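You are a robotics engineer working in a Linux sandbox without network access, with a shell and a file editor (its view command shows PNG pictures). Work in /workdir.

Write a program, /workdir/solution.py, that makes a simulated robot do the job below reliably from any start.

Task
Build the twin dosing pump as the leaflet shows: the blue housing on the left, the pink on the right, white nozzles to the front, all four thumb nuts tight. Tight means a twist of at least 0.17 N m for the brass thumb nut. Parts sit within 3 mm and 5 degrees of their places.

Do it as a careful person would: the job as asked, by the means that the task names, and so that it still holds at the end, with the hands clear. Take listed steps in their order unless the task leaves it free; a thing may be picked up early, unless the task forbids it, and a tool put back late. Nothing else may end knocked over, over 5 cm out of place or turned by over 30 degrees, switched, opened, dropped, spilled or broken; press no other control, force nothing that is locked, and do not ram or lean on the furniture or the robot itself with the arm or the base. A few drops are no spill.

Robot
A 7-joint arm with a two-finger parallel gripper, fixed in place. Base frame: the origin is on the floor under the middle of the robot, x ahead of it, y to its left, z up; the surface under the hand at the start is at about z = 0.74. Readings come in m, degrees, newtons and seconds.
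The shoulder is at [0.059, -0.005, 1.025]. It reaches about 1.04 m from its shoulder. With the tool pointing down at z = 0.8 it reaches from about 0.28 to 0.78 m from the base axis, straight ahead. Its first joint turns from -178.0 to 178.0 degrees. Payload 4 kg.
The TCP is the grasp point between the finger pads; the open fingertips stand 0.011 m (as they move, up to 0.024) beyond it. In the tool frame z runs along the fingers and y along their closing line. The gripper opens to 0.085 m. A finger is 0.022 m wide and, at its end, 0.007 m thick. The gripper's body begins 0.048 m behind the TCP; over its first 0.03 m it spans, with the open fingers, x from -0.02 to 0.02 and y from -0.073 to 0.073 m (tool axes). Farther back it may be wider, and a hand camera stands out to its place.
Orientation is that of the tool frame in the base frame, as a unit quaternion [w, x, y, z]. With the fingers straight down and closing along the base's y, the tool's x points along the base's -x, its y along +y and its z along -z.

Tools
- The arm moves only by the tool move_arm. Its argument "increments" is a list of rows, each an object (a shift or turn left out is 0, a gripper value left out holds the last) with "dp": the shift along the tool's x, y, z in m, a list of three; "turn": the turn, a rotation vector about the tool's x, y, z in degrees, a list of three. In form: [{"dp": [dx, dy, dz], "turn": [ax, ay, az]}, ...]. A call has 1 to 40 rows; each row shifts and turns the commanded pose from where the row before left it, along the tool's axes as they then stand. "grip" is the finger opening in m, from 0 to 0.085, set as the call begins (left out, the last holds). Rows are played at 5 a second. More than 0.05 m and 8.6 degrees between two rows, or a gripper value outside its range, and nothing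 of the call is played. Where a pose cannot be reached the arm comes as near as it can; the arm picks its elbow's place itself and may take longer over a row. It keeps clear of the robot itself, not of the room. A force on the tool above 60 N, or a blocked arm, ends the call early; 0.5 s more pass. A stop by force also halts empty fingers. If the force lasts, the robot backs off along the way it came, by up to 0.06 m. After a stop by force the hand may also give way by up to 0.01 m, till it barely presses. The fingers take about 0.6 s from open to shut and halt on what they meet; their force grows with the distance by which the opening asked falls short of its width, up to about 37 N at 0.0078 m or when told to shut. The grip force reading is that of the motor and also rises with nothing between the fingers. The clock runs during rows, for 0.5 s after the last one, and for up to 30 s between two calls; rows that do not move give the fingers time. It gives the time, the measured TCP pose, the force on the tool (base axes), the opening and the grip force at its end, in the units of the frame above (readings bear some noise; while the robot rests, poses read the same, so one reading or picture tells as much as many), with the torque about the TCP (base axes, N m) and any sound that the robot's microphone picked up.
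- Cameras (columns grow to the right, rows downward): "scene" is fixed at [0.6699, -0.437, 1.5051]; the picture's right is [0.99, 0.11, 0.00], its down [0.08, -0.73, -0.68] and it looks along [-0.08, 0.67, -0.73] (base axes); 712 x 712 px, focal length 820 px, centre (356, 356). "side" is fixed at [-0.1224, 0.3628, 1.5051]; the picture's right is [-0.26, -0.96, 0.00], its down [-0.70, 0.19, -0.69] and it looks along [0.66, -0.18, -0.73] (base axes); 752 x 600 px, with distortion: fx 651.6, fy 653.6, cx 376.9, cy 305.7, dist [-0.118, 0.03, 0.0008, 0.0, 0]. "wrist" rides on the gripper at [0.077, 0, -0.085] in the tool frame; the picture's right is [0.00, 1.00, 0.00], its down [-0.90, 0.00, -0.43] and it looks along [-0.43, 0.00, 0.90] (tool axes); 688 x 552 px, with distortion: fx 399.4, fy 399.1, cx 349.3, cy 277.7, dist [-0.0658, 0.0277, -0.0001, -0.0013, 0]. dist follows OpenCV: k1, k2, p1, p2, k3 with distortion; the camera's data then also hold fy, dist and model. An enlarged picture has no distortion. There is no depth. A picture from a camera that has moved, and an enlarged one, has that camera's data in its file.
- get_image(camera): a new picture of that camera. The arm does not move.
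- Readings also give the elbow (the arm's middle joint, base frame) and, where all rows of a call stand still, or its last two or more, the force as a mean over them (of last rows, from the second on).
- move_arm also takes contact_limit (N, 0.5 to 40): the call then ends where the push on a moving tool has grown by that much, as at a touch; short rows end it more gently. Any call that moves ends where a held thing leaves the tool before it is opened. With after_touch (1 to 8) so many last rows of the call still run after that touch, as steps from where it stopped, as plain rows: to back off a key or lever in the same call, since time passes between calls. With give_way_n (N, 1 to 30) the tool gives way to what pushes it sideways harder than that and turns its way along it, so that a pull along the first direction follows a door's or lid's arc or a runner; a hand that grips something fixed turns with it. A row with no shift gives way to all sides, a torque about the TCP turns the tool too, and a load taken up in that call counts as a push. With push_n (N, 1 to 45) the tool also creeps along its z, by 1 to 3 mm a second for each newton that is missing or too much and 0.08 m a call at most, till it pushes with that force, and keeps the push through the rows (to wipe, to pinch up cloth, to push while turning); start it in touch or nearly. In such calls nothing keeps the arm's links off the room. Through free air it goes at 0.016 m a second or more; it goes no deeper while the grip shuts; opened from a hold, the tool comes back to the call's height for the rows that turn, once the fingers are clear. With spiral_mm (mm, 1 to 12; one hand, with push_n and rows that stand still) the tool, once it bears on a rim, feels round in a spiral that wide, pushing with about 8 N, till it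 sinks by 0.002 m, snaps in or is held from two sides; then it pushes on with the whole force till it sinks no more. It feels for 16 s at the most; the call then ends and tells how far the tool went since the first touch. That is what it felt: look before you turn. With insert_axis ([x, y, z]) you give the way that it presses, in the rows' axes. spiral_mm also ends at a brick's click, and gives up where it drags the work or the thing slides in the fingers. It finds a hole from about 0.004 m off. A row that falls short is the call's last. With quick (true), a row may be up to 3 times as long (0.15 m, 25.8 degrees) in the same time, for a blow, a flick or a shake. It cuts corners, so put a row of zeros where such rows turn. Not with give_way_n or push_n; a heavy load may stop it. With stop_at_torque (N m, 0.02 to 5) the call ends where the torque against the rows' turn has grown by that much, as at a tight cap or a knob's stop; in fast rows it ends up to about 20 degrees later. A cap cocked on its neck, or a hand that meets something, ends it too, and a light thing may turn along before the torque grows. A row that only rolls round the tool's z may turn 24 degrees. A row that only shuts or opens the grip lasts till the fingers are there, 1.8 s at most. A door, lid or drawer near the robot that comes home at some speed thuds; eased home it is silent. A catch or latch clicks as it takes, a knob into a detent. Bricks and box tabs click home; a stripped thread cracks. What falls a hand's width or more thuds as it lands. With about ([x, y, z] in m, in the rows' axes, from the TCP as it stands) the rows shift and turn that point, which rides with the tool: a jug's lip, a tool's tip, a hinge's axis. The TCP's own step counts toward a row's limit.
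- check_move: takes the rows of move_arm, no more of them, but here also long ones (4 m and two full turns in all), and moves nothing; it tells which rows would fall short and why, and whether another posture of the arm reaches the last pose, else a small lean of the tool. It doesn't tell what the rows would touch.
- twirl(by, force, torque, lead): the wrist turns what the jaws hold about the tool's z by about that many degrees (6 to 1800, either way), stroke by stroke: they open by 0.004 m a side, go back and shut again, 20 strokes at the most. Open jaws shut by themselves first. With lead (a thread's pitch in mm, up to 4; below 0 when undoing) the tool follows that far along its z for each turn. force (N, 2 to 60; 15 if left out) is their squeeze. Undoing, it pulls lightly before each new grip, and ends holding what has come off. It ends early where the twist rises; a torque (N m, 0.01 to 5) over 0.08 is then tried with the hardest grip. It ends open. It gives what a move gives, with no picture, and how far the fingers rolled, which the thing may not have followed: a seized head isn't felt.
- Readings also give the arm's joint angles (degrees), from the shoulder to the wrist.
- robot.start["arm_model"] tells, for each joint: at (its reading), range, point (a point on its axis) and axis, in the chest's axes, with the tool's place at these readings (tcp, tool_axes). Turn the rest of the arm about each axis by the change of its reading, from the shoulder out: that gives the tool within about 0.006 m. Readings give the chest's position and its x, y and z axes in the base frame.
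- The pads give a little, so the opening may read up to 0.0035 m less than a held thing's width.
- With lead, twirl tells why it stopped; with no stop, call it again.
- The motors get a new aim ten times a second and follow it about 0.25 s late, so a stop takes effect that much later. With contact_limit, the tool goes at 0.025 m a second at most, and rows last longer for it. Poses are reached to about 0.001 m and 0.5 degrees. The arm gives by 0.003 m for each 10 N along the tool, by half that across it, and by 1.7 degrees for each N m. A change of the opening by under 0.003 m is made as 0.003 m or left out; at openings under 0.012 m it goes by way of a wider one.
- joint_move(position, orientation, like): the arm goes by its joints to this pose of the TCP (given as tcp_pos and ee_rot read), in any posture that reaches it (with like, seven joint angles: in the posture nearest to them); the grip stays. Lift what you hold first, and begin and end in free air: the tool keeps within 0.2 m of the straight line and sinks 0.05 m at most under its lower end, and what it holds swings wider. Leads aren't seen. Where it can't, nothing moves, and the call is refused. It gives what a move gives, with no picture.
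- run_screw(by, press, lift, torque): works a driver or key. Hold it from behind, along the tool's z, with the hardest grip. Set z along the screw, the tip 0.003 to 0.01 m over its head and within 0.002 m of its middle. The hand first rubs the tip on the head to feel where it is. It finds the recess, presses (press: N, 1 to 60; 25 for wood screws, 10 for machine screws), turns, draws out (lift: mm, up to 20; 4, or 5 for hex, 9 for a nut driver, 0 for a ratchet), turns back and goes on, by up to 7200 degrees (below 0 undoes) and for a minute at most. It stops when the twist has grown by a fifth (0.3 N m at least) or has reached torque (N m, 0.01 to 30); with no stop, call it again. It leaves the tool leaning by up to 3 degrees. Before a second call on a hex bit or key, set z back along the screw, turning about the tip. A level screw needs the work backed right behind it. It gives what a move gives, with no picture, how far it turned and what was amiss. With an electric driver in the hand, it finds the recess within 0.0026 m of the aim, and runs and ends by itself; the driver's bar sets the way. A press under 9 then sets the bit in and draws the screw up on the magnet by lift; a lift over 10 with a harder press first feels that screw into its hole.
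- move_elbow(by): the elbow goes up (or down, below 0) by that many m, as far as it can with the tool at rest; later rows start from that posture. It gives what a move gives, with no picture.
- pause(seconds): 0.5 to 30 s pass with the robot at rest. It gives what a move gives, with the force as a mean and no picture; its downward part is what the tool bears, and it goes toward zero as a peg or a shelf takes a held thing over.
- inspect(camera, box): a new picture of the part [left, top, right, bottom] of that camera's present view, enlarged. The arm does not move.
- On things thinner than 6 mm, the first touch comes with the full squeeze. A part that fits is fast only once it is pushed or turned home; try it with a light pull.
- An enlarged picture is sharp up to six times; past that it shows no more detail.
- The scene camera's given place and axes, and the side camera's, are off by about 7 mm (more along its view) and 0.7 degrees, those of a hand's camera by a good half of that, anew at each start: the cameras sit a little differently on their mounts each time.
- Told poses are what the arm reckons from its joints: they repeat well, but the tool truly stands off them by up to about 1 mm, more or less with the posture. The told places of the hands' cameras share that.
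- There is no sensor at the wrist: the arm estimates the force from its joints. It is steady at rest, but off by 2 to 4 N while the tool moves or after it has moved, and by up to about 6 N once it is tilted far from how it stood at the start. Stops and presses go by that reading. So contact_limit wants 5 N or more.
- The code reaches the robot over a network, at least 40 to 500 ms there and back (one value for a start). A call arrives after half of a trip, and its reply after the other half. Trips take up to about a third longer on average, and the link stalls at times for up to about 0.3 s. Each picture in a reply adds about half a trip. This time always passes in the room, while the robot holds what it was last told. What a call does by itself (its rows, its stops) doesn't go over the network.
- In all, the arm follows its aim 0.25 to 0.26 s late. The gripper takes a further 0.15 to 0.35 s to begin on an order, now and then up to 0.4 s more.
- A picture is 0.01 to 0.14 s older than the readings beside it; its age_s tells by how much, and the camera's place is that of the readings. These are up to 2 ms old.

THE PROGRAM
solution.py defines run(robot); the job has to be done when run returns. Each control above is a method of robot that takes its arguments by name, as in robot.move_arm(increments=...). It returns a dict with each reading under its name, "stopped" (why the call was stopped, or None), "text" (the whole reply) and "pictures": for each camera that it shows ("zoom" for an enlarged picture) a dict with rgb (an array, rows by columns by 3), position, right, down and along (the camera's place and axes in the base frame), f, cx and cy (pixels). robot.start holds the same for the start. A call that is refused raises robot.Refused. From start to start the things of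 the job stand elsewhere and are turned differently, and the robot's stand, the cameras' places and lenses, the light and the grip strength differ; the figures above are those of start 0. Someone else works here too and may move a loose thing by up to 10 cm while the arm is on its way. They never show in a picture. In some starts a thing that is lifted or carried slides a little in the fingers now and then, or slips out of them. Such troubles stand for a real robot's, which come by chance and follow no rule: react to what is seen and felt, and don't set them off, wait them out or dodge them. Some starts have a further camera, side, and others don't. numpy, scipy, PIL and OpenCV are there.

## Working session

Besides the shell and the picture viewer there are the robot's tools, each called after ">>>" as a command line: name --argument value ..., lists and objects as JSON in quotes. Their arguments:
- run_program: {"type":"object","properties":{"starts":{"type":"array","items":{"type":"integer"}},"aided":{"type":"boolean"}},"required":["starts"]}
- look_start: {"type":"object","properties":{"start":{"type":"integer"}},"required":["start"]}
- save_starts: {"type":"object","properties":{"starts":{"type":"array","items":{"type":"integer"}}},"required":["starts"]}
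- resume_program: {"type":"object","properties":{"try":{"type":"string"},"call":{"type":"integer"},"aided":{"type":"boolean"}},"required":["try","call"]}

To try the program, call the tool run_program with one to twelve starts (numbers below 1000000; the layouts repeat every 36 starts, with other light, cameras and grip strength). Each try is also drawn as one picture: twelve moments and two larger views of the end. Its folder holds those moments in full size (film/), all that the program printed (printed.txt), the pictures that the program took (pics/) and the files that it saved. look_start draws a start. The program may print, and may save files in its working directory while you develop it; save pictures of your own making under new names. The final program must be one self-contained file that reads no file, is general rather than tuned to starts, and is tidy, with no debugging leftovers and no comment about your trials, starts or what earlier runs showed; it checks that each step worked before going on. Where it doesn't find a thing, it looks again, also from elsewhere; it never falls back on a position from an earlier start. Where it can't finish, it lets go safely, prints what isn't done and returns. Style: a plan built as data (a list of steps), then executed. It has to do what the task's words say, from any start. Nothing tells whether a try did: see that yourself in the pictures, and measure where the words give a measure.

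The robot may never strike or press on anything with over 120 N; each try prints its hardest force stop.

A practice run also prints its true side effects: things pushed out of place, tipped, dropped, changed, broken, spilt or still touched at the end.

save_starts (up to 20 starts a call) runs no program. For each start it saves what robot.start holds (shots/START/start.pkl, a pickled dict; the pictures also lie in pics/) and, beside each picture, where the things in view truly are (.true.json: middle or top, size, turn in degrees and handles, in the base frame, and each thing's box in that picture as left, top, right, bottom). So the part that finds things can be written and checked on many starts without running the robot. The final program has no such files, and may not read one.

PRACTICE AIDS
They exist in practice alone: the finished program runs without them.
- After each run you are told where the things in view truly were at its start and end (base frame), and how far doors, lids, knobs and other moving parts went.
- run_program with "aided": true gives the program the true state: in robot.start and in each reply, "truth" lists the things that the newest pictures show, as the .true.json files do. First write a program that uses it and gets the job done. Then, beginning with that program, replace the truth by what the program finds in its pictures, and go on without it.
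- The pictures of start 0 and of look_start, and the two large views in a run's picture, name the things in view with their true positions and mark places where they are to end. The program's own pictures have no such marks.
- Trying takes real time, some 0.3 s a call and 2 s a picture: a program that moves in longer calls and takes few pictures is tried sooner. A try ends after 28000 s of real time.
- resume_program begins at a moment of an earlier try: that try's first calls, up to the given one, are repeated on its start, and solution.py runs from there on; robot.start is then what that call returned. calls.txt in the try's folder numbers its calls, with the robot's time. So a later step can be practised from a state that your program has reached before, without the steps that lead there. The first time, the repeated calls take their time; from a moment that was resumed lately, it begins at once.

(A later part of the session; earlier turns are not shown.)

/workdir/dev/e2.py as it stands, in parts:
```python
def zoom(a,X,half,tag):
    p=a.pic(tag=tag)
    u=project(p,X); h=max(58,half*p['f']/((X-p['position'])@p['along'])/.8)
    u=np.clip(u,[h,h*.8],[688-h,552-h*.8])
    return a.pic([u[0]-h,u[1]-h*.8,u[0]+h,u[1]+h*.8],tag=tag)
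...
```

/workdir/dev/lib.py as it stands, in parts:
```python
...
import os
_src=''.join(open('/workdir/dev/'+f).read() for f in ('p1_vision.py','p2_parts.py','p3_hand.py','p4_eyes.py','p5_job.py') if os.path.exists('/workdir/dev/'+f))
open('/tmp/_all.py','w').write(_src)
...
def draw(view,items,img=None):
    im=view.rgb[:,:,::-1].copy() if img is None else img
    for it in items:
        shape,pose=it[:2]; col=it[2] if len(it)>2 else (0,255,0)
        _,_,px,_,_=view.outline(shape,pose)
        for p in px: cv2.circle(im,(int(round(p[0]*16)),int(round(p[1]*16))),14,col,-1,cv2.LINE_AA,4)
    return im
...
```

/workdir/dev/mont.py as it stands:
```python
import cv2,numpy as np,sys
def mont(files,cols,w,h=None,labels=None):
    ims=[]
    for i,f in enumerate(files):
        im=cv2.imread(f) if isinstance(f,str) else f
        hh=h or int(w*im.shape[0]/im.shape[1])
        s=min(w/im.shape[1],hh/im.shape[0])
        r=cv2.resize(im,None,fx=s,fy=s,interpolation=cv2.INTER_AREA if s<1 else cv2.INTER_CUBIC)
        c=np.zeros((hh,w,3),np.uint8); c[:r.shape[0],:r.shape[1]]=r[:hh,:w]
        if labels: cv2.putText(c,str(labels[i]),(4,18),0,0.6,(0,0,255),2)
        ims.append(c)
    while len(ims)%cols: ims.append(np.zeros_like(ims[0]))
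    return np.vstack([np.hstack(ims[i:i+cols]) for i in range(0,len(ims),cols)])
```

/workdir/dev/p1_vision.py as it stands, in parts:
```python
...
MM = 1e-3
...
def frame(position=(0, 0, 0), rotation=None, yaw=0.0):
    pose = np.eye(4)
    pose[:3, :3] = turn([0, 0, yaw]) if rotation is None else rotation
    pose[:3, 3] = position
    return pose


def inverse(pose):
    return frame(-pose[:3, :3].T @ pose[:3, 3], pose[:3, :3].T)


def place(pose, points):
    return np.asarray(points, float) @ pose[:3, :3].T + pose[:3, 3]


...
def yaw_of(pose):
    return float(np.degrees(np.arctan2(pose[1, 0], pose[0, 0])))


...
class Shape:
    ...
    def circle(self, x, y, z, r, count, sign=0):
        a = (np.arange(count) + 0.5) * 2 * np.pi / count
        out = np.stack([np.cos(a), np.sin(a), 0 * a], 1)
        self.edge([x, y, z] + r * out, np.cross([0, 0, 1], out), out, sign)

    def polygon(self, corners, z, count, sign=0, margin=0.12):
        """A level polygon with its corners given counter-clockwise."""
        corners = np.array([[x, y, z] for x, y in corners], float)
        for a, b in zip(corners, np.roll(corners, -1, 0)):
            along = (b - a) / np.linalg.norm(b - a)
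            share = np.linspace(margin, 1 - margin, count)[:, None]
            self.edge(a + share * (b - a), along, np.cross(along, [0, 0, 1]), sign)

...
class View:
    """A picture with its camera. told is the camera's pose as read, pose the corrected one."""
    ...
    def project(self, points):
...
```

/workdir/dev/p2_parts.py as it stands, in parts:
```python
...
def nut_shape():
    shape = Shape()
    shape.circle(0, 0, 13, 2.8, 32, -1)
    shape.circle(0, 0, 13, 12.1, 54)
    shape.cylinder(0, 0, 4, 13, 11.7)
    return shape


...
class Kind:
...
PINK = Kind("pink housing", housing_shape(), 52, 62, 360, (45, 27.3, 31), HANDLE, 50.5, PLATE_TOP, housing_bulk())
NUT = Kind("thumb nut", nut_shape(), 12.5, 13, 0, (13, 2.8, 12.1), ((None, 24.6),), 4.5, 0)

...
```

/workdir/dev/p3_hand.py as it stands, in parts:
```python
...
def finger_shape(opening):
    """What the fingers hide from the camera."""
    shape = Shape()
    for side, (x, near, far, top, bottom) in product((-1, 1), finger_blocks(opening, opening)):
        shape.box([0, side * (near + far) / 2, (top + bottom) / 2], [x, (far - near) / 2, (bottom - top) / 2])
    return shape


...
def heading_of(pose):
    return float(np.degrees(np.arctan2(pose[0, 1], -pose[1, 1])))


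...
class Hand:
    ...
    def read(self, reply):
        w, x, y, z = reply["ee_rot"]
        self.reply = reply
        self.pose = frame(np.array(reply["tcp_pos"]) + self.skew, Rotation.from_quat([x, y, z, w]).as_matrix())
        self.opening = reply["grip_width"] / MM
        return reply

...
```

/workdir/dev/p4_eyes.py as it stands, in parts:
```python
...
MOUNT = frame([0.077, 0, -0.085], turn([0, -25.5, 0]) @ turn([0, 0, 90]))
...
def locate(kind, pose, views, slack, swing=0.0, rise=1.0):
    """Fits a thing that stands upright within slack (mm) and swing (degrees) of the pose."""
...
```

View /workdir/dev/m1.png

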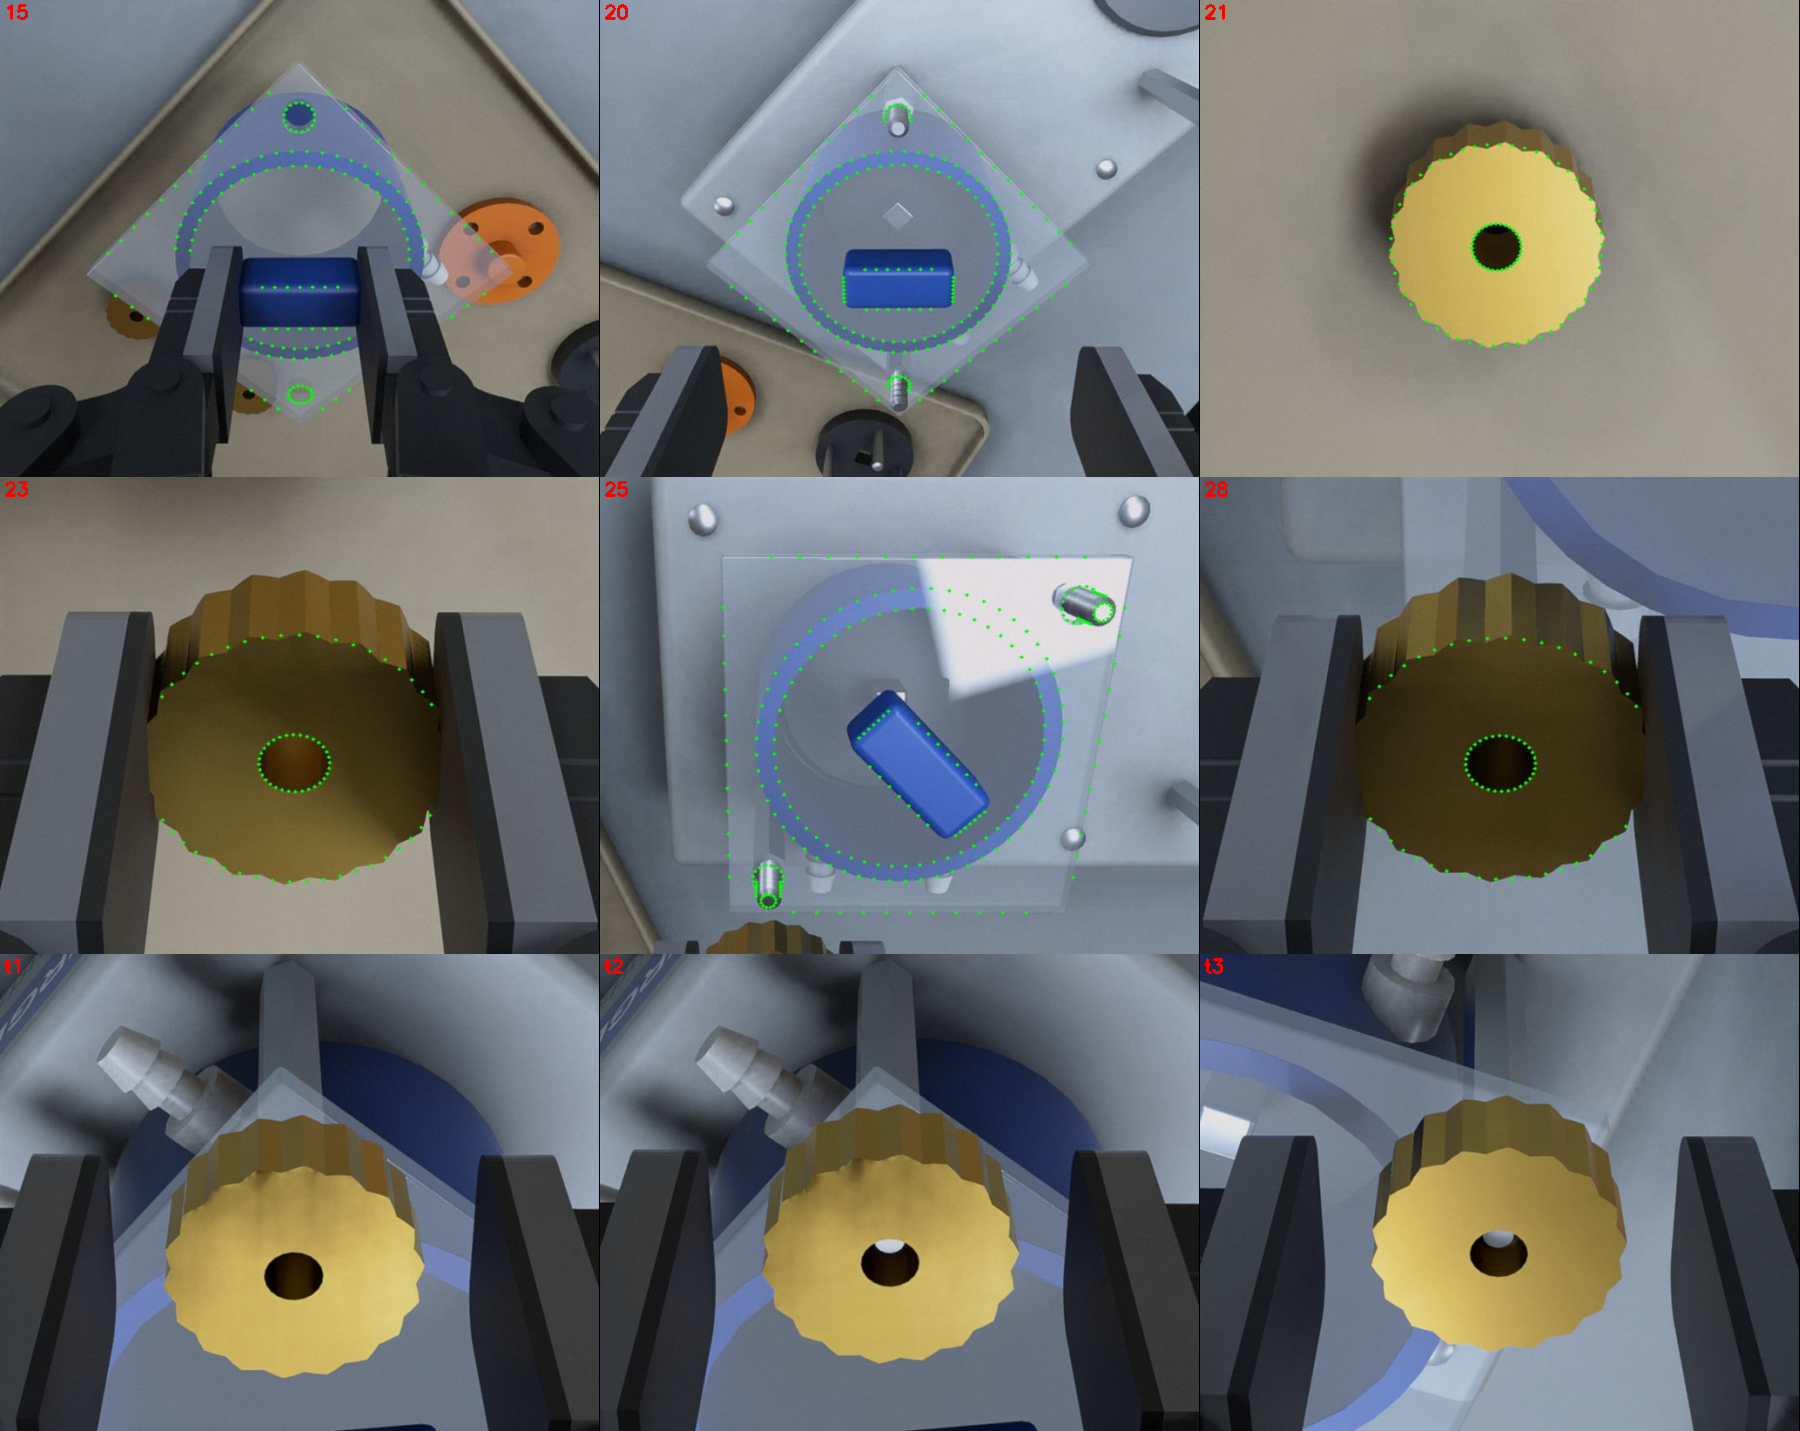

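```bash
cd /workdir; cat > solution.py <<'E'
import pickle
def run(robot):
    L=[]; f=open('log.txt','w')
    def shot(tag,r):
        p=robot.inspect(camera='wrist',box=[200,200,500,440])['pictures']['zoom']; L.append((tag,r,p))
        print(tag,r['wrist_torque'],r['force'],r['grip_width'],r['joint angles'][6],r['stopped'],file=f,flush=True)
    shot('open',robot.move_arm(increments=[{}]*3))
    robot.move_arm(increments=[{}],grip=0)
    shot('shut',robot.move_arm(increments=[{}]*3))
    for i in range(26):
        r=robot.move_arm(increments=[{'turn':[0,0,1.5]}]*2+[{}]*2)
        shot(3*(i+1),r)
        if 'sound' in r['text'] or 'crack' in r['text']: print(r['text'],file=f)
    robot.move_arm(increments=[{}],grip=0.04)
    shot('open',robot.move_arm(increments=[{}]*3))
    pickle.dump(L,open('log.pkl','wb'))
E
```

```text
(no output)
```

>>> resume_program --try "016_start31" --call 79

```text
start 31: the program ran to its end; ended at 323 s after 60 calls; force stops 0; side effects: none; picture: runs/017_start31/film.png
truly, at the start (base frame, m): pump drive middle [0.395, -0.227, 0.796], turned -108.0 degrees; rotor middle [0.355, -0.025, 0.759], turned -88.0 degrees; roller middle [0.266, 0.026, 0.748], turned 163.0 degrees; roller middle [0.336, 0.134, 0.752], turned -75.0 degrees; roller middle [0.493, 0.177, 0.752], turned 131.0 degrees; roller middle [0.337, 0.029, 0.752], turned -138.0 degrees; roller cage middle [0.44, -0.021, 0.751], turned -88.0 degrees; blue pump housing middle [0.522, 0.008, 0.775], turned -88.0 degrees; rotor middle [0.366, -0.43, 0.759], turned -88.0 degrees; roller middle [0.3, -0.51, 0.748], turned -74.0 degrees; roller middle [0.468, -0.499, 0.752], turned -157.0 degrees; roller middle [0.261, -0.525, 0.748], turned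 -54.0 degrees; roller middle [0.415, -0.59, 0.752], turned 126.0 degrees; roller cage middle [0.451, -0.427, 0.751], turned -88.0 degrees; pink pump housing middle [0.535, -0.45, 0.775], turned -88.0 degrees; brass thumb nut middle [0.46, 0.1, 0.75], turned -88.0 degrees
truly, at the end (base frame, m): pump drive middle [0.395, -0.226, 0.796], turned -107.0 degrees; rotor middle [0.355, -0.025, 0.759], turned -88.0 degrees; roller middle [0.266, 0.026, 0.748], turned 163.0 degrees; roller middle [0.336, 0.134, 0.752], turned -75.0 degrees; roller middle [0.493, 0.177, 0.752], turned 131.0 degrees; roller middle [0.337, 0.029, 0.752], turned -138.0 degrees; roller cage middle [0.44, -0.021, 0.751], turned -88.0 degrees; blue pump housing middle [0.407, -0.171, 0.824], turned -107.0 degrees; rotor middle [0.366, -0.43, 0.759], turned -88.0 degrees; roller middle [0.3, -0.51, 0.748], turned -74.0 degrees; roller middle [0.468, -0.499, 0.752], turned -157.0 degrees; roller middle [0.261, -0.525, 0.748], turned -54.0 degrees; roller middle [0.415, -0.59, 0.752], turned 126.0 degrees; roller cage middle [0.451, -0.427, 0.751], turned -88.0 degrees; pink pump housing middle [0.535, -0.45, 0.775], turned -88.0 degrees; brass thumb nut middle [0.393, -0.137, 0.848], turned 142.0 degrees
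```

```bash
cd /workdir; cat $(ls -d runs/* | tail -1)/log.txt | cut -c1-200
```

```text
open [-0.19, 0.14, -0.19] [0.3, 2.3, -0.1] 0.0364 -118.2 None
shut [-0.17, 0.15, -0.19] [0.3, 2.3, 0.0] 0.024 -118.2 None
3 [-0.21, 0.09, 0.0] [-0.2, 1.7, 0.9] 0.024 -120.5 None
6 [-0.36, 0.2, 0.03] [0.9, 1.7, 0.7] 0.0244 -122.9 None
9 [-0.19, 0.0, 0.03] [0.1, 1.0, 1.5] 0.0244 -125.2 None
12 [-0.06, -0.07, -0.12] [-0.3, 0.7, 0.5] 0.0244 -127.8 None
15 [-0.04, -0.12, -0.23] [-0.8, 0.7, 0.0] 0.0244 -130.3 None
18 [-0.25, 0.03, -0.06] [0.4, 0.8, 0.2] 0.0244 -132.7 None
21 [-0.04, 0.04, -0.23] [-0.1, 1.0, 0.0] 0.0244 -134.9 None
24 [0.02, -0.07, -0.07] [-0.6, 0.3, 0.1] 0.0244 -137.4 None
27 [-0.05, 0.03, -0.07] [-0.3, 0.6, 0.7] 0.0244 -139.7 None
30 [0.09, -0.07, -0.17] [-0.1, 0.4, 0.7] 0.0244 -142.2 None
33 [0.07, 0.07, -0.06] [0.6, 0.2, -0.3] 0.0244 -144.3 None
36 [-0.18, 0.16, -0.02] [1.4, 1.0, -0.8] 0.0244 -147.0 None
39 [-0.04, 0.26, -0.15] [1.2, 1.3, -0.4] 0.0244 -149.2 None
42 [-0.07, 0.17, -0.14] [0.0, 1.7, 0.2] 0.0244 -151.8 None
45 [-0.15, 0.09, -0.04] [0.1, 2.3, -0.7] 0.0244 -154.0 None
48 [0.04, 0.04, -0.05] [0.2, 1.2, -0.7] 0.0248 -156.3 None
51 [0.1, 0.18, -0.13] [0.1, 0.2, -1.1] 0.0248 -158.8 None
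54 [0.16, 0.19, -0.16] [0.1, -0.2, -0.9] 0.0248 -161.2 None
57 [0.23, 0.03, -0.16] [-0.7, 0.4, -1.2] 0.0248 -163.5 None
60 [-0.14, 0.19, 0.08] [-1.0, 0.7, -1.3] 0.0248 -164.8 None
63 [-0.05, 0.26, 0.08] [-0.4, 0.9, -1.6] 0.0248 -166.2 None
66 [-0.11, 0.29, 0.01] [0.2, 1.2, -2.5] 0.0248 -166.1 None
69 [-0.02, 0.12, -0.04] [-0.1, 1.6, -2.5] 0.0248 -168.6 None
72 [0.05, 0.11, 0.06] [-0.6, 1.5, -2.4] 0.0248 -168.8 None
75 [-0.01, 0.05, -0.01] [-0.4, 1.7, -2.3] 0.0248 -170.3 None
78 [-0.08, 0.13, -0.01] [0.2, 2.1, -2.2] 0.0248 -171.8 None
open [-0.05, 0.13, -0.15] [0.1, 2.1, -2.3] 0.0408 -171.8 None
```

```bash
cd /workdir/dev; python3 - <<'E'
s=open('p2_parts.py').read()
s=s.replace("""    shape.circle(0, 0, 13, 12.1, 54)
""","""    angles, radii = np.radians(np.arange(0, 360, 10)), np.tile([12.5, 11.7], 18)
    shape.polygon(np.stack([radii * np.cos(angles), radii * np.sin(angles)], 1), 13, 2, margin=0.33)
""")
s=s.replace('NUT = Kind("thumb nut", nut_shape(), 12.5, 13, 0,','NUT = Kind("thumb nut", nut_shape(), 12.5, 13, 20,')
open('p2_parts.py','w').write(s)
E
cat > t_nut.py <<'E'
exec(open('/workdir/dev/lib.py').read())
import glob
corr,D=pickle.load(open('cal31.pkl','rb'))
L=pickle.load(open(sorted(glob.glob('/workdir/runs/'+sys.argv[1]+'*'))[-1]+'/log.pkl','rb'))
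P=D@frame(np.array([-56-28.5,-28.5,101.7])*MM); ims=[]
for i,(tag,r,p) in enumerate(L):
    v=View(p,corr); tool=v.told@inverse(MOUNT); v.blockers=[(finger_shape(r['grip_width']*1e3),tool,.001)]
    f=locate(NUT,P,[v],1.5,10 if i==0 else 6,0.5); P=frame(f.pose[:3,3],yaw=yaw_of(f.pose))
    print(tag,(P[:3,3]*1e3),round(yaw_of(P),1),round(heading_of(tool),1),round(yaw_of(P)-heading_of(tool),1),round(f.share,2),r['wrist_torque'][2])
    if i%4==0: ims.append(draw(v,[(NUT.shape,f.pose)]))
cv2.imwrite('m1.png',mont(ims,4,480))
E
python3 t_nut.py 017
```

```text
open [ 393.3  -136.65  842.34] -100.4 -176.4 76.0 0.95 -0.19
shut [ 393.27 -136.66  842.43] -100.4 -176.4 76.0 0.92 -0.19
3 [ 393.38 -136.56  842.58] -103.2 -179.3 76.1 0.94 0.0
6 [ 393.4  -136.48  842.54] -105.6 177.8 -283.4 0.9 0.03
9 [ 393.33 -136.53  842.74] -108.2 175.0 -283.2 0.92 0.03
12 [ 393.11 -136.48  842.79] -110.7 172.0 -282.6 0.87 -0.12
15 [ 393.12 -136.33  842.87] -113.6 168.9 -282.5 0.87 -0.23
18 [ 393.19 -136.36  842.78] -116.2 165.8 -282.0 0.86 -0.06
21 [ 393.1  -136.22  842.84] -118.5 163.0 -281.5 0.84 -0.23
24 [ 393.1  -136.02  843.04] -121.5 159.8 -281.2 0.85 -0.07
27 [ 393.06 -136.37  843.01] -124.2 156.8 -281.0 0.9 -0.07
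30 [ 393.09 -136.3   842.78] -127.0 153.8 -280.8 0.92 -0.17
33 [ 393.29 -136.02  842.89] -129.8 150.9 -280.8 0.91 -0.06
36 [ 393.16 -135.93  842.86] -132.7 147.8 -280.4 0.92 -0.02
39 [ 393.15 -136.02  842.85] -135.3 144.9 -280.3 0.9 -0.15
42 [ 393.23 -135.89  842.86] -138.4 141.7 -280.1 0.88 -0.14
45 [ 393.02 -135.68  842.63] -140.8 139.0 -279.8 0.88 -0.04
48 [ 393.3  -136.1   842.54] -143.2 135.9 -279.1 0.89 -0.05
51 [ 393.38 -136.09  842.62] -145.9 132.8 -278.7 0.88 -0.13
54 [ 393.53 -135.85  842.75] -148.2 129.8 -278.0 0.85 -0.16
57 [ 393.51 -135.77  842.78] -150.2 126.9 -277.1 0.87 -0.16
60 [ 393.37 -135.99  842.82] -152.2 124.0 -276.2 0.91 0.08
63 [ 393.5  -135.69  842.69] -154.1 121.0 -275.1 0.86 0.08
66 [ 393.45 -135.95  842.56] -155.5 117.8 -273.3 0.87 0.01
69 [ 393.77 -135.89  842.67] -156.8 114.9 -271.8 0.85 -0.04
72 [ 393.63 -135.59  842.65] -157.5 112.0 -269.5 0.77 0.06
75 [ 393.75 -135.98  842.62] -157.6 108.9 -266.6 0.76 -0.01
78 [ 393.77 -135.78  842.57] -157.8 105.7 -263.5 0.91 -0.01
open [ 393.79 -135.75  842.61] -157.8 105.7 -263.5 0.93 -0.15
```

View /workdir/dev/m1.png

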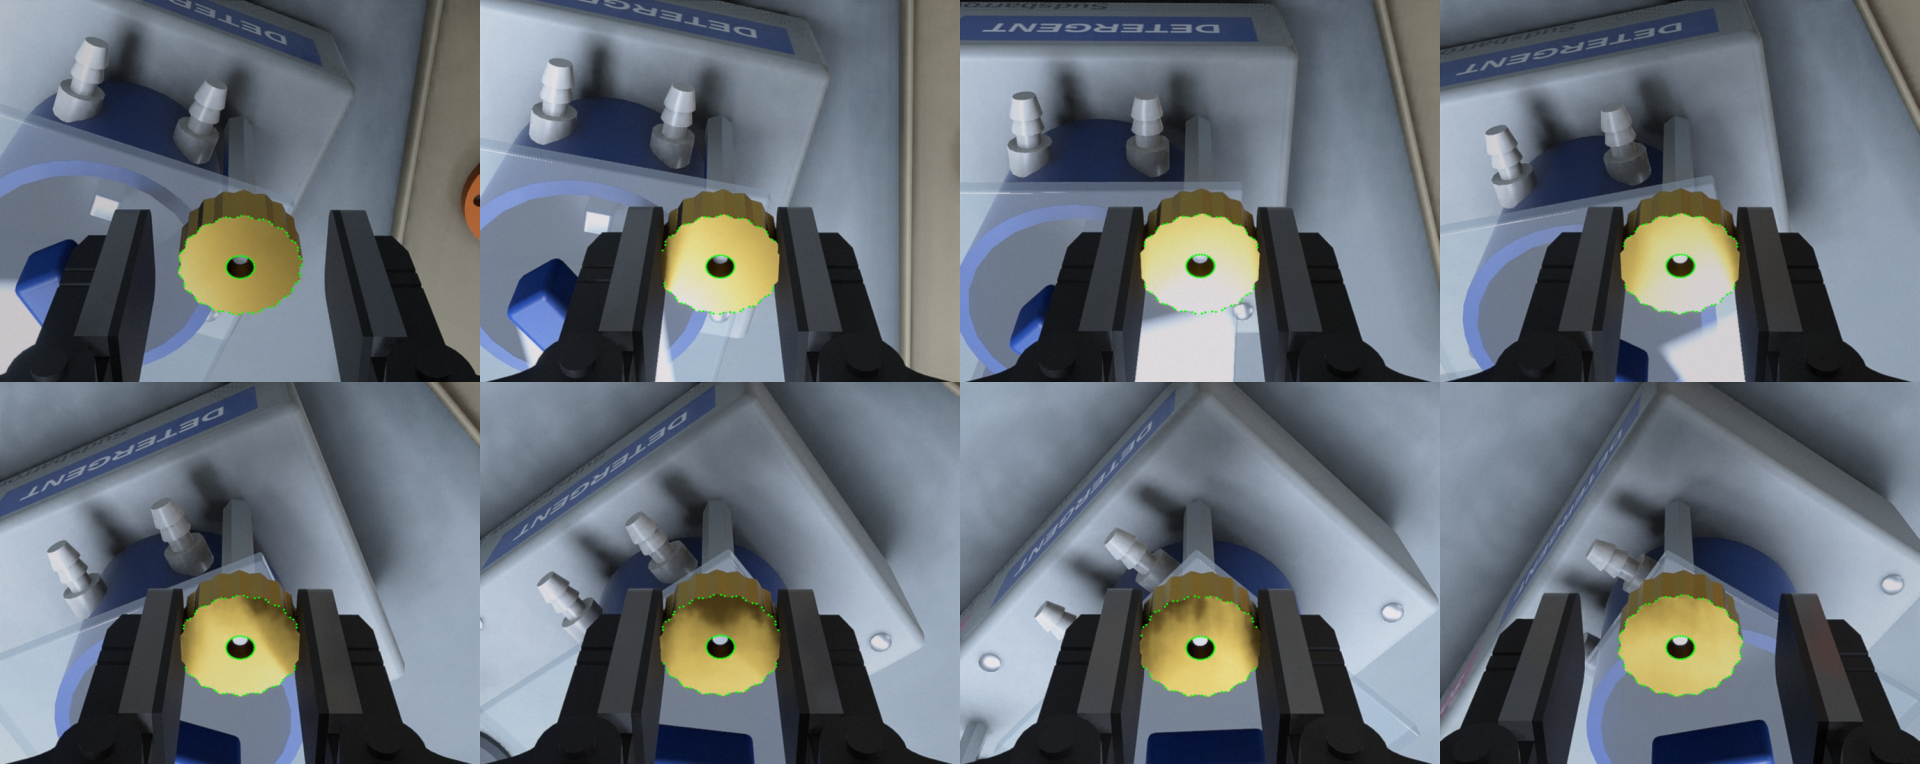

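```bash
cd /workdir; cat > solution.py <<'E'
def run(robot):
    f=open('log.txt','w')
    def st(tag,r):
        g=robot.get_image(camera='wrist')
        T={t['name']:t for t in g['truth']}
        n=T.get('brass thumb nut',{}); d=T.get('pump drive',{})
        print(tag,'|',r['t'],r['wrist_torque'][2],r['joint angles'][6],r.get('fingers rolled'),r.get('strokes'),r['stopped'],'| nut',n.get('yaw'),n.get('foot_top_z'),'drive',d.get('yaw'),d.get('centre'),[k for k in r if 'sound' in k or 'hear' in k],file=f,flush=True)
    st('start',robot.move_arm(increments=[{}]))
    for tq in (0.05,0.1,0.15,0.2,0.25,0.25,0.3,0.35,0.4,0.5,0.6,0.8,1.2):
        r=robot.twirl(by=540,force=15,torque=tq,lead=1.0 if tq<0.1 else 0.2); st(tq,r)
E
```

```text
(no output)
```

>>> resume_program --try "016_start31" --call 77 --aided true

```text
start 31: the program ran to its end; ended at 498 s after 28 calls; force stops 0; side effects: none; picture: runs/018_start31/film.png
truly, at the start (base frame, m): pump drive middle [0.395, -0.227, 0.796], turned -108.0 degrees; rotor middle [0.355, -0.025, 0.759], turned -88.0 degrees; roller middle [0.266, 0.026, 0.748], turned 163.0 degrees; roller middle [0.336, 0.134, 0.752], turned -75.0 degrees; roller middle [0.493, 0.177, 0.752], turned 131.0 degrees; roller middle [0.337, 0.029, 0.752], turned -138.0 degrees; roller cage middle [0.44, -0.021, 0.751], turned -88.0 degrees; blue pump housing middle [0.522, 0.008, 0.775], turned -88.0 degrees; rotor middle [0.366, -0.43, 0.759], turned -88.0 degrees; roller middle [0.3, -0.51, 0.748], turned -74.0 degrees; roller middle [0.468, -0.499, 0.752], turned -157.0 degrees; roller middle [0.261, -0.525, 0.748], turned -54.0 degrees; roller middle [0.415, -0.59, 0.752], turned 126.0 degrees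; roller cage middle [0.451, -0.427, 0.751], turned -88.0 degrees; pink pump housing middle [0.535, -0.45, 0.775], turned -88.0 degrees; brass thumb nut middle [0.46, 0.1, 0.75], turned -88.0 degrees
truly, at the end (base frame, m): pump drive middle [0.395, -0.226, 0.796], turned -107.0 degrees; rotor middle [0.355, -0.025, 0.759], turned -88.0 degrees; roller middle [0.266, 0.026, 0.748], turned 163.0 degrees; roller middle [0.336, 0.134, 0.752], turned -75.0 degrees; roller middle [0.493, 0.177, 0.752], turned 131.0 degrees; roller middle [0.337, 0.029, 0.752], turned -138.0 degrees; roller cage middle [0.44, -0.021, 0.751], turned -88.0 degrees; blue pump housing middle [0.407, -0.171, 0.825], turned -107.0 degrees; rotor middle [0.366, -0.43, 0.759], turned -88.0 degrees; roller middle [0.3, -0.51, 0.748], turned -74.0 degrees; roller middle [0.468, -0.499, 0.752], turned -157.0 degrees; roller middle [0.261, -0.525, 0.748], turned -54.0 degrees; roller middle [0.415, -0.59, 0.752], turned 126.0 degrees; roller cage middle [0.451, -0.427, 0.751], turned -88.0 degrees; pink pump housing middle [0.535, -0.45, 0.775], turned -88.0 degrees; brass thumb nut middle [0.393, -0.137, 0.848], turned 120.0 degrees
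```

```bash
cd /workdir; cat $(ls -d runs/* | tail -1)/log.txt | cut -c1-260
```

```text
start | 231.2 0.07 -175.6 None None None | nut -173.0 [0.843, 0.856] drive -107.0 [0.395, -0.226, 0.796] []
0.05 | 294.4 0.14 61.3 307.0 7 the twist at the wrist rose to the torque asked for | nut -127.0 [0.842, 0.855] drive -107.0 [0.395, -0.226, 0.796] []
0.1 | 306.5 0.04 49.4 2.0 2 the twist at the wrist rose to the torque asked for | nut -142.0 [0.842, 0.855] drive -107.0 [0.395, -0.226, 0.796] []
0.15 | 318.6 -0.06 40.4 1.0 2 the twist at the wrist rose to the torque asked for | nut -151.0 [0.842, 0.855] drive -107.0 [0.395, -0.226, 0.796] []
0.2 | 331.2 -0.36 33.0 2.0 2 the twist at the wrist rose to the torque asked for | nut -159.0 [0.842, 0.855] drive -107.0 [0.395, -0.226, 0.796] []
0.25 | 343.2 -0.06 26.1 2.0 2 the twist at the wrist rose to the torque asked for | nut -165.0 [0.842, 0.855] drive -107.0 [0.395, -0.226, 0.796] []
0.25 | 355.1 -0.13 21.1 2.0 2 the twist at the wrist rose to the torque asked for | nut -170.0 [0.842, 0.855] drive -107.0 [0.395, -0.226, 0.796] []
0.3 | 367.0 0.06 15.4 2.0 2 the twist at the wrist rose to the torque asked for | nut -176.0 [0.842, 0.855] drive -107.0 [0.395, -0.226, 0.796] []
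0.35 | 379.1 -0.31 8.4 2.0 2 the twist at the wrist rose to the torque asked for | nut 177.0 [0.842, 0.855] drive -107.0 [0.395, -0.226, 0.796] []
0.4 | 394.7 -0.22 -28.7 36.0 2 the twist at the wrist rose to the torque asked for | nut 167.0 [0.842, 0.855] drive -107.0 [0.395, -0.226, 0.796] []
0.5 | 456.0 -0.02 -98.0 445.0 6 None | nut 132.0 [0.842, 0.855] drive -107.0 [0.395, -0.226, 0.796] []
0.6 | 492.9 -0.09 -110.7 241.0 3 the grip shut on nothing | nut 120.0 [0.842, 0.855] drive -107.0 [0.395, -0.226, 0.796] []
0.8 | 495.4 -0.08 -110.7 0.0 0 the jaws are shut, and hold nothing | nut 120.0 [0.842, 0.855] drive -107.0 [0.395, -0.226, 0.796] []
1.2 | 497.8 -0.1 -110.7 0.0 0 the jaws are shut, and hold nothing | nut 120.0 [0.842, 0.855] drive -107.0 [0.395, -0.226, 0.796] []
```

```bash
cd /workdir/dev
python3 - <<'E'
import cv2,glob,json,numpy as np
from mont import mont
z=sorted(glob.glob('/workdir/runs/018_start31/pics/*wrist.png'))[-6:]
for f in z: print(f[-14:],np.round(json.load(open(f[:-3]+'json'))['position'],4))
cv2.imwrite('m1.png',mont([cv2.imread(f)[180:500,150:550] for f in z],3,500,labels=[.35,.4,.5,.6,.8,1.2]))
E
```

```text
/116_wrist.png [ 0.4647 -0.164   0.9579]
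/119_wrist.png [ 0.4258 -0.2057  0.9576]
/122_wrist.png [ 0.3267 -0.1755  0.9587]
/125_wrist.png [ 0.3182 -0.1566  0.963 ]
/127_wrist.png [ 0.3182 -0.1566  0.9631]
/129_wrist.png [ 0.3182 -0.1566  0.9631]
```

View /workdir/dev/m1.png

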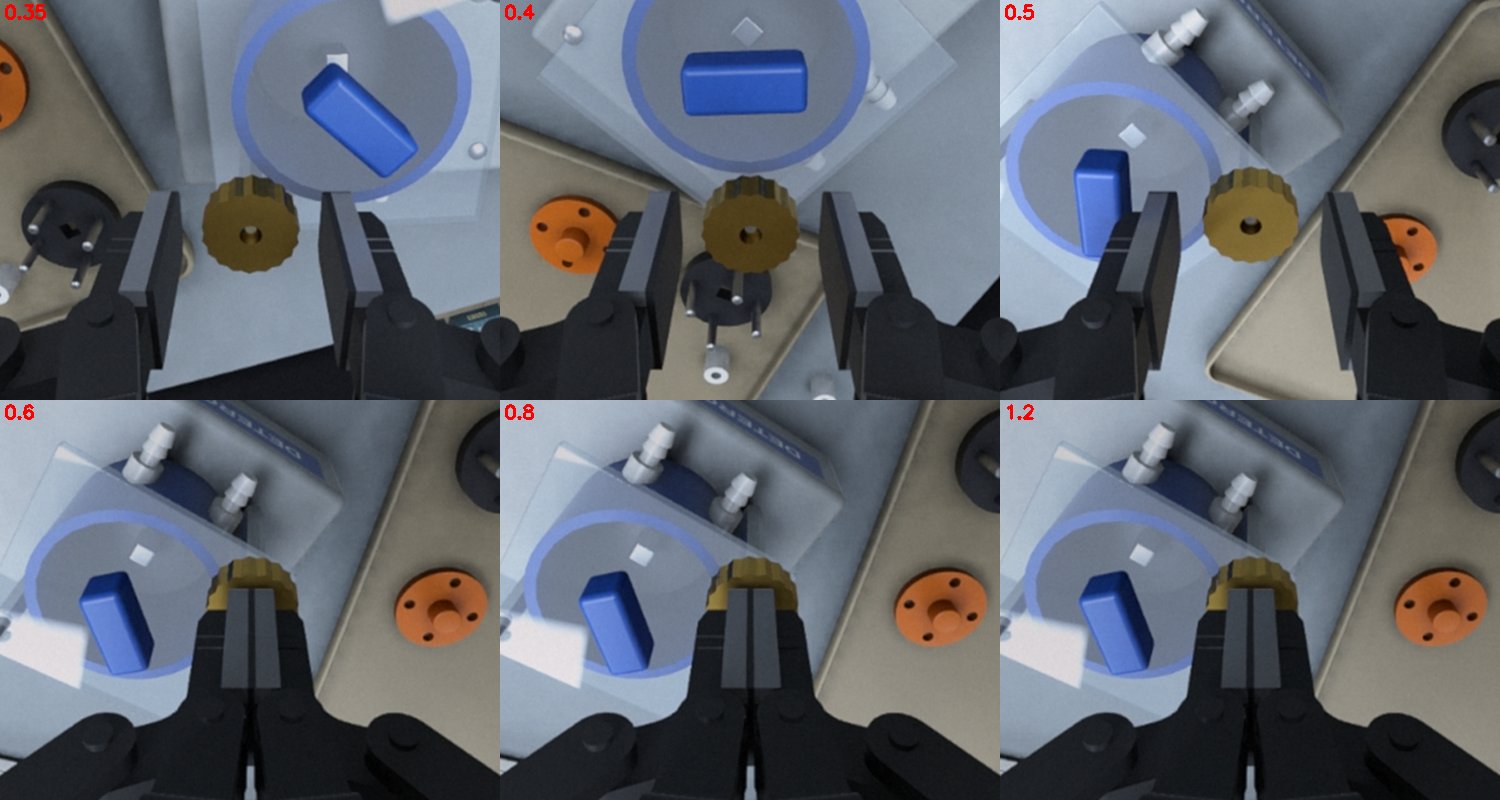

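```bash
cd /workdir/dev; ls ../shots/0 ../shots/0/pics; python3 - <<'E'
import cv2,glob
from mont import mont
z=[glob.glob(f'/workdir/shots/{s}/pics/*wrist.png')[0] for s in range(36)]
cv2.imwrite('m1.png',mont(z,6,330,labels=list(range(36))))
E
```

```text
../shots/0:
pics
start.pkl

../shots/0/pics:
000_scene.json
000_scene.png
000_scene.true.json
000_side.json
000_side.png
000_side.true.json
000_wrist.json
000_wrist.png
000_wrist.true.json
```

View /workdir/dev/m1.png

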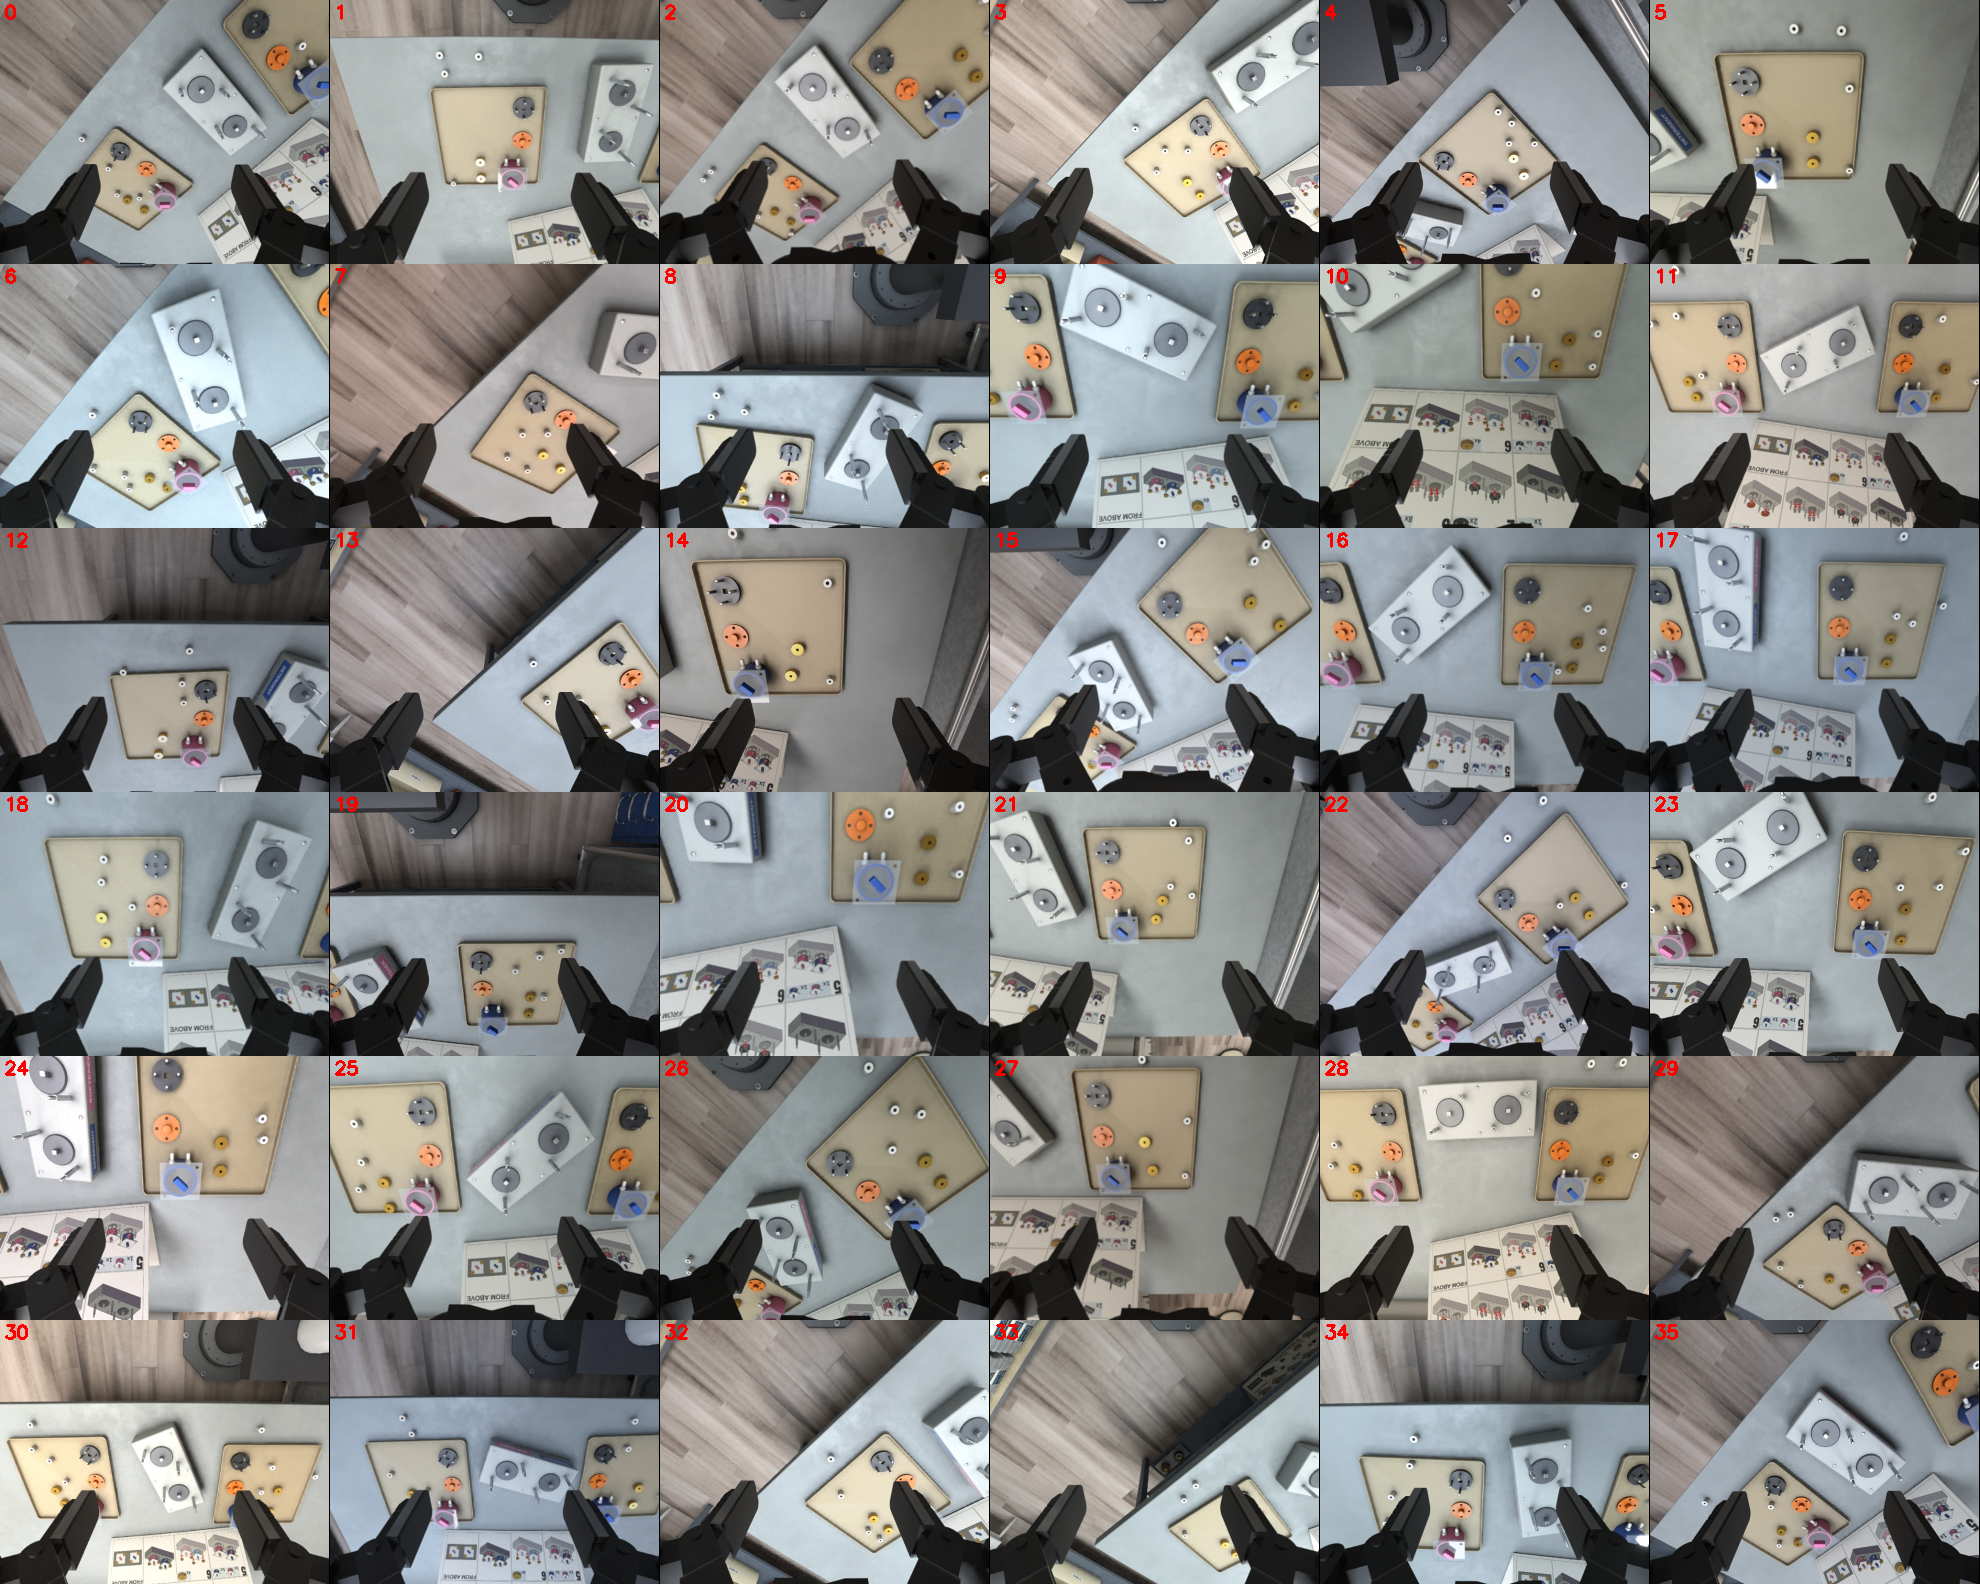

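```bash
cd /workdir/dev; python3 - <<'E'
exec(open('/workdir/dev/lib.py').read())
import glob
corr,D=pickle.load(open('cal31.pkl','rb'))
d=pickle.load(open('/workdir/runs/011_start31/log.pkl','rb'))
V=[View(l['pic'],corr) for l in d['log'] if l['tag']=='survey']
def rect(v,P,xr,yr,st,ax=(0,1)):
    X,Y=np.meshgrid(np.arange(*xr,st),np.arange(*yr,st)[::-1]); G=np.zeros(X.shape+(3,)); G[...,ax[0]]=X; G[...,ax[1]]=Y
    return cv2.remap(v.rgb,v.project(place(P,G*MM)).astype(np.float32),None,cv2.INTER_CUBIC)[:,:,::-1].copy()
T=frame([.437,-.507,.752],yaw=-88)
ims=[rect(V[i],T,(-160,160),(-160,160),.5) for i in (1,2)]
# front face
F=D@frame([0,-.0525,0])
fr=[rect(v,F,(-128,128),(-5,65),.4,(0,2)) for v in (V[9],View(d['start']['pictures']['wrist'],corr))]
z=sorted(glob.glob('/workdir/runs/018_start31/pics/*wrist.png'))[-4]
p=json.load(open(z[:-3]+'json')); p['rgb']=cv2.imread(z)[:,:,::-1]; fr.append(rect(View(p,corr),F,(-128,128),(-5,65),.4,(0,2)))
fr=np.vstack(fr); fr=np.vstack([fr,np.zeros((640-len(fr),640,3),np.uint8)])
z=sorted(glob.glob('/workdir/runs/015_start31/pics/*zoom.png'))[-2:]
cv2.imwrite('m1.png',mont(ims+[fr]+z,3,640,640))
E
```

```text
(no output)
```

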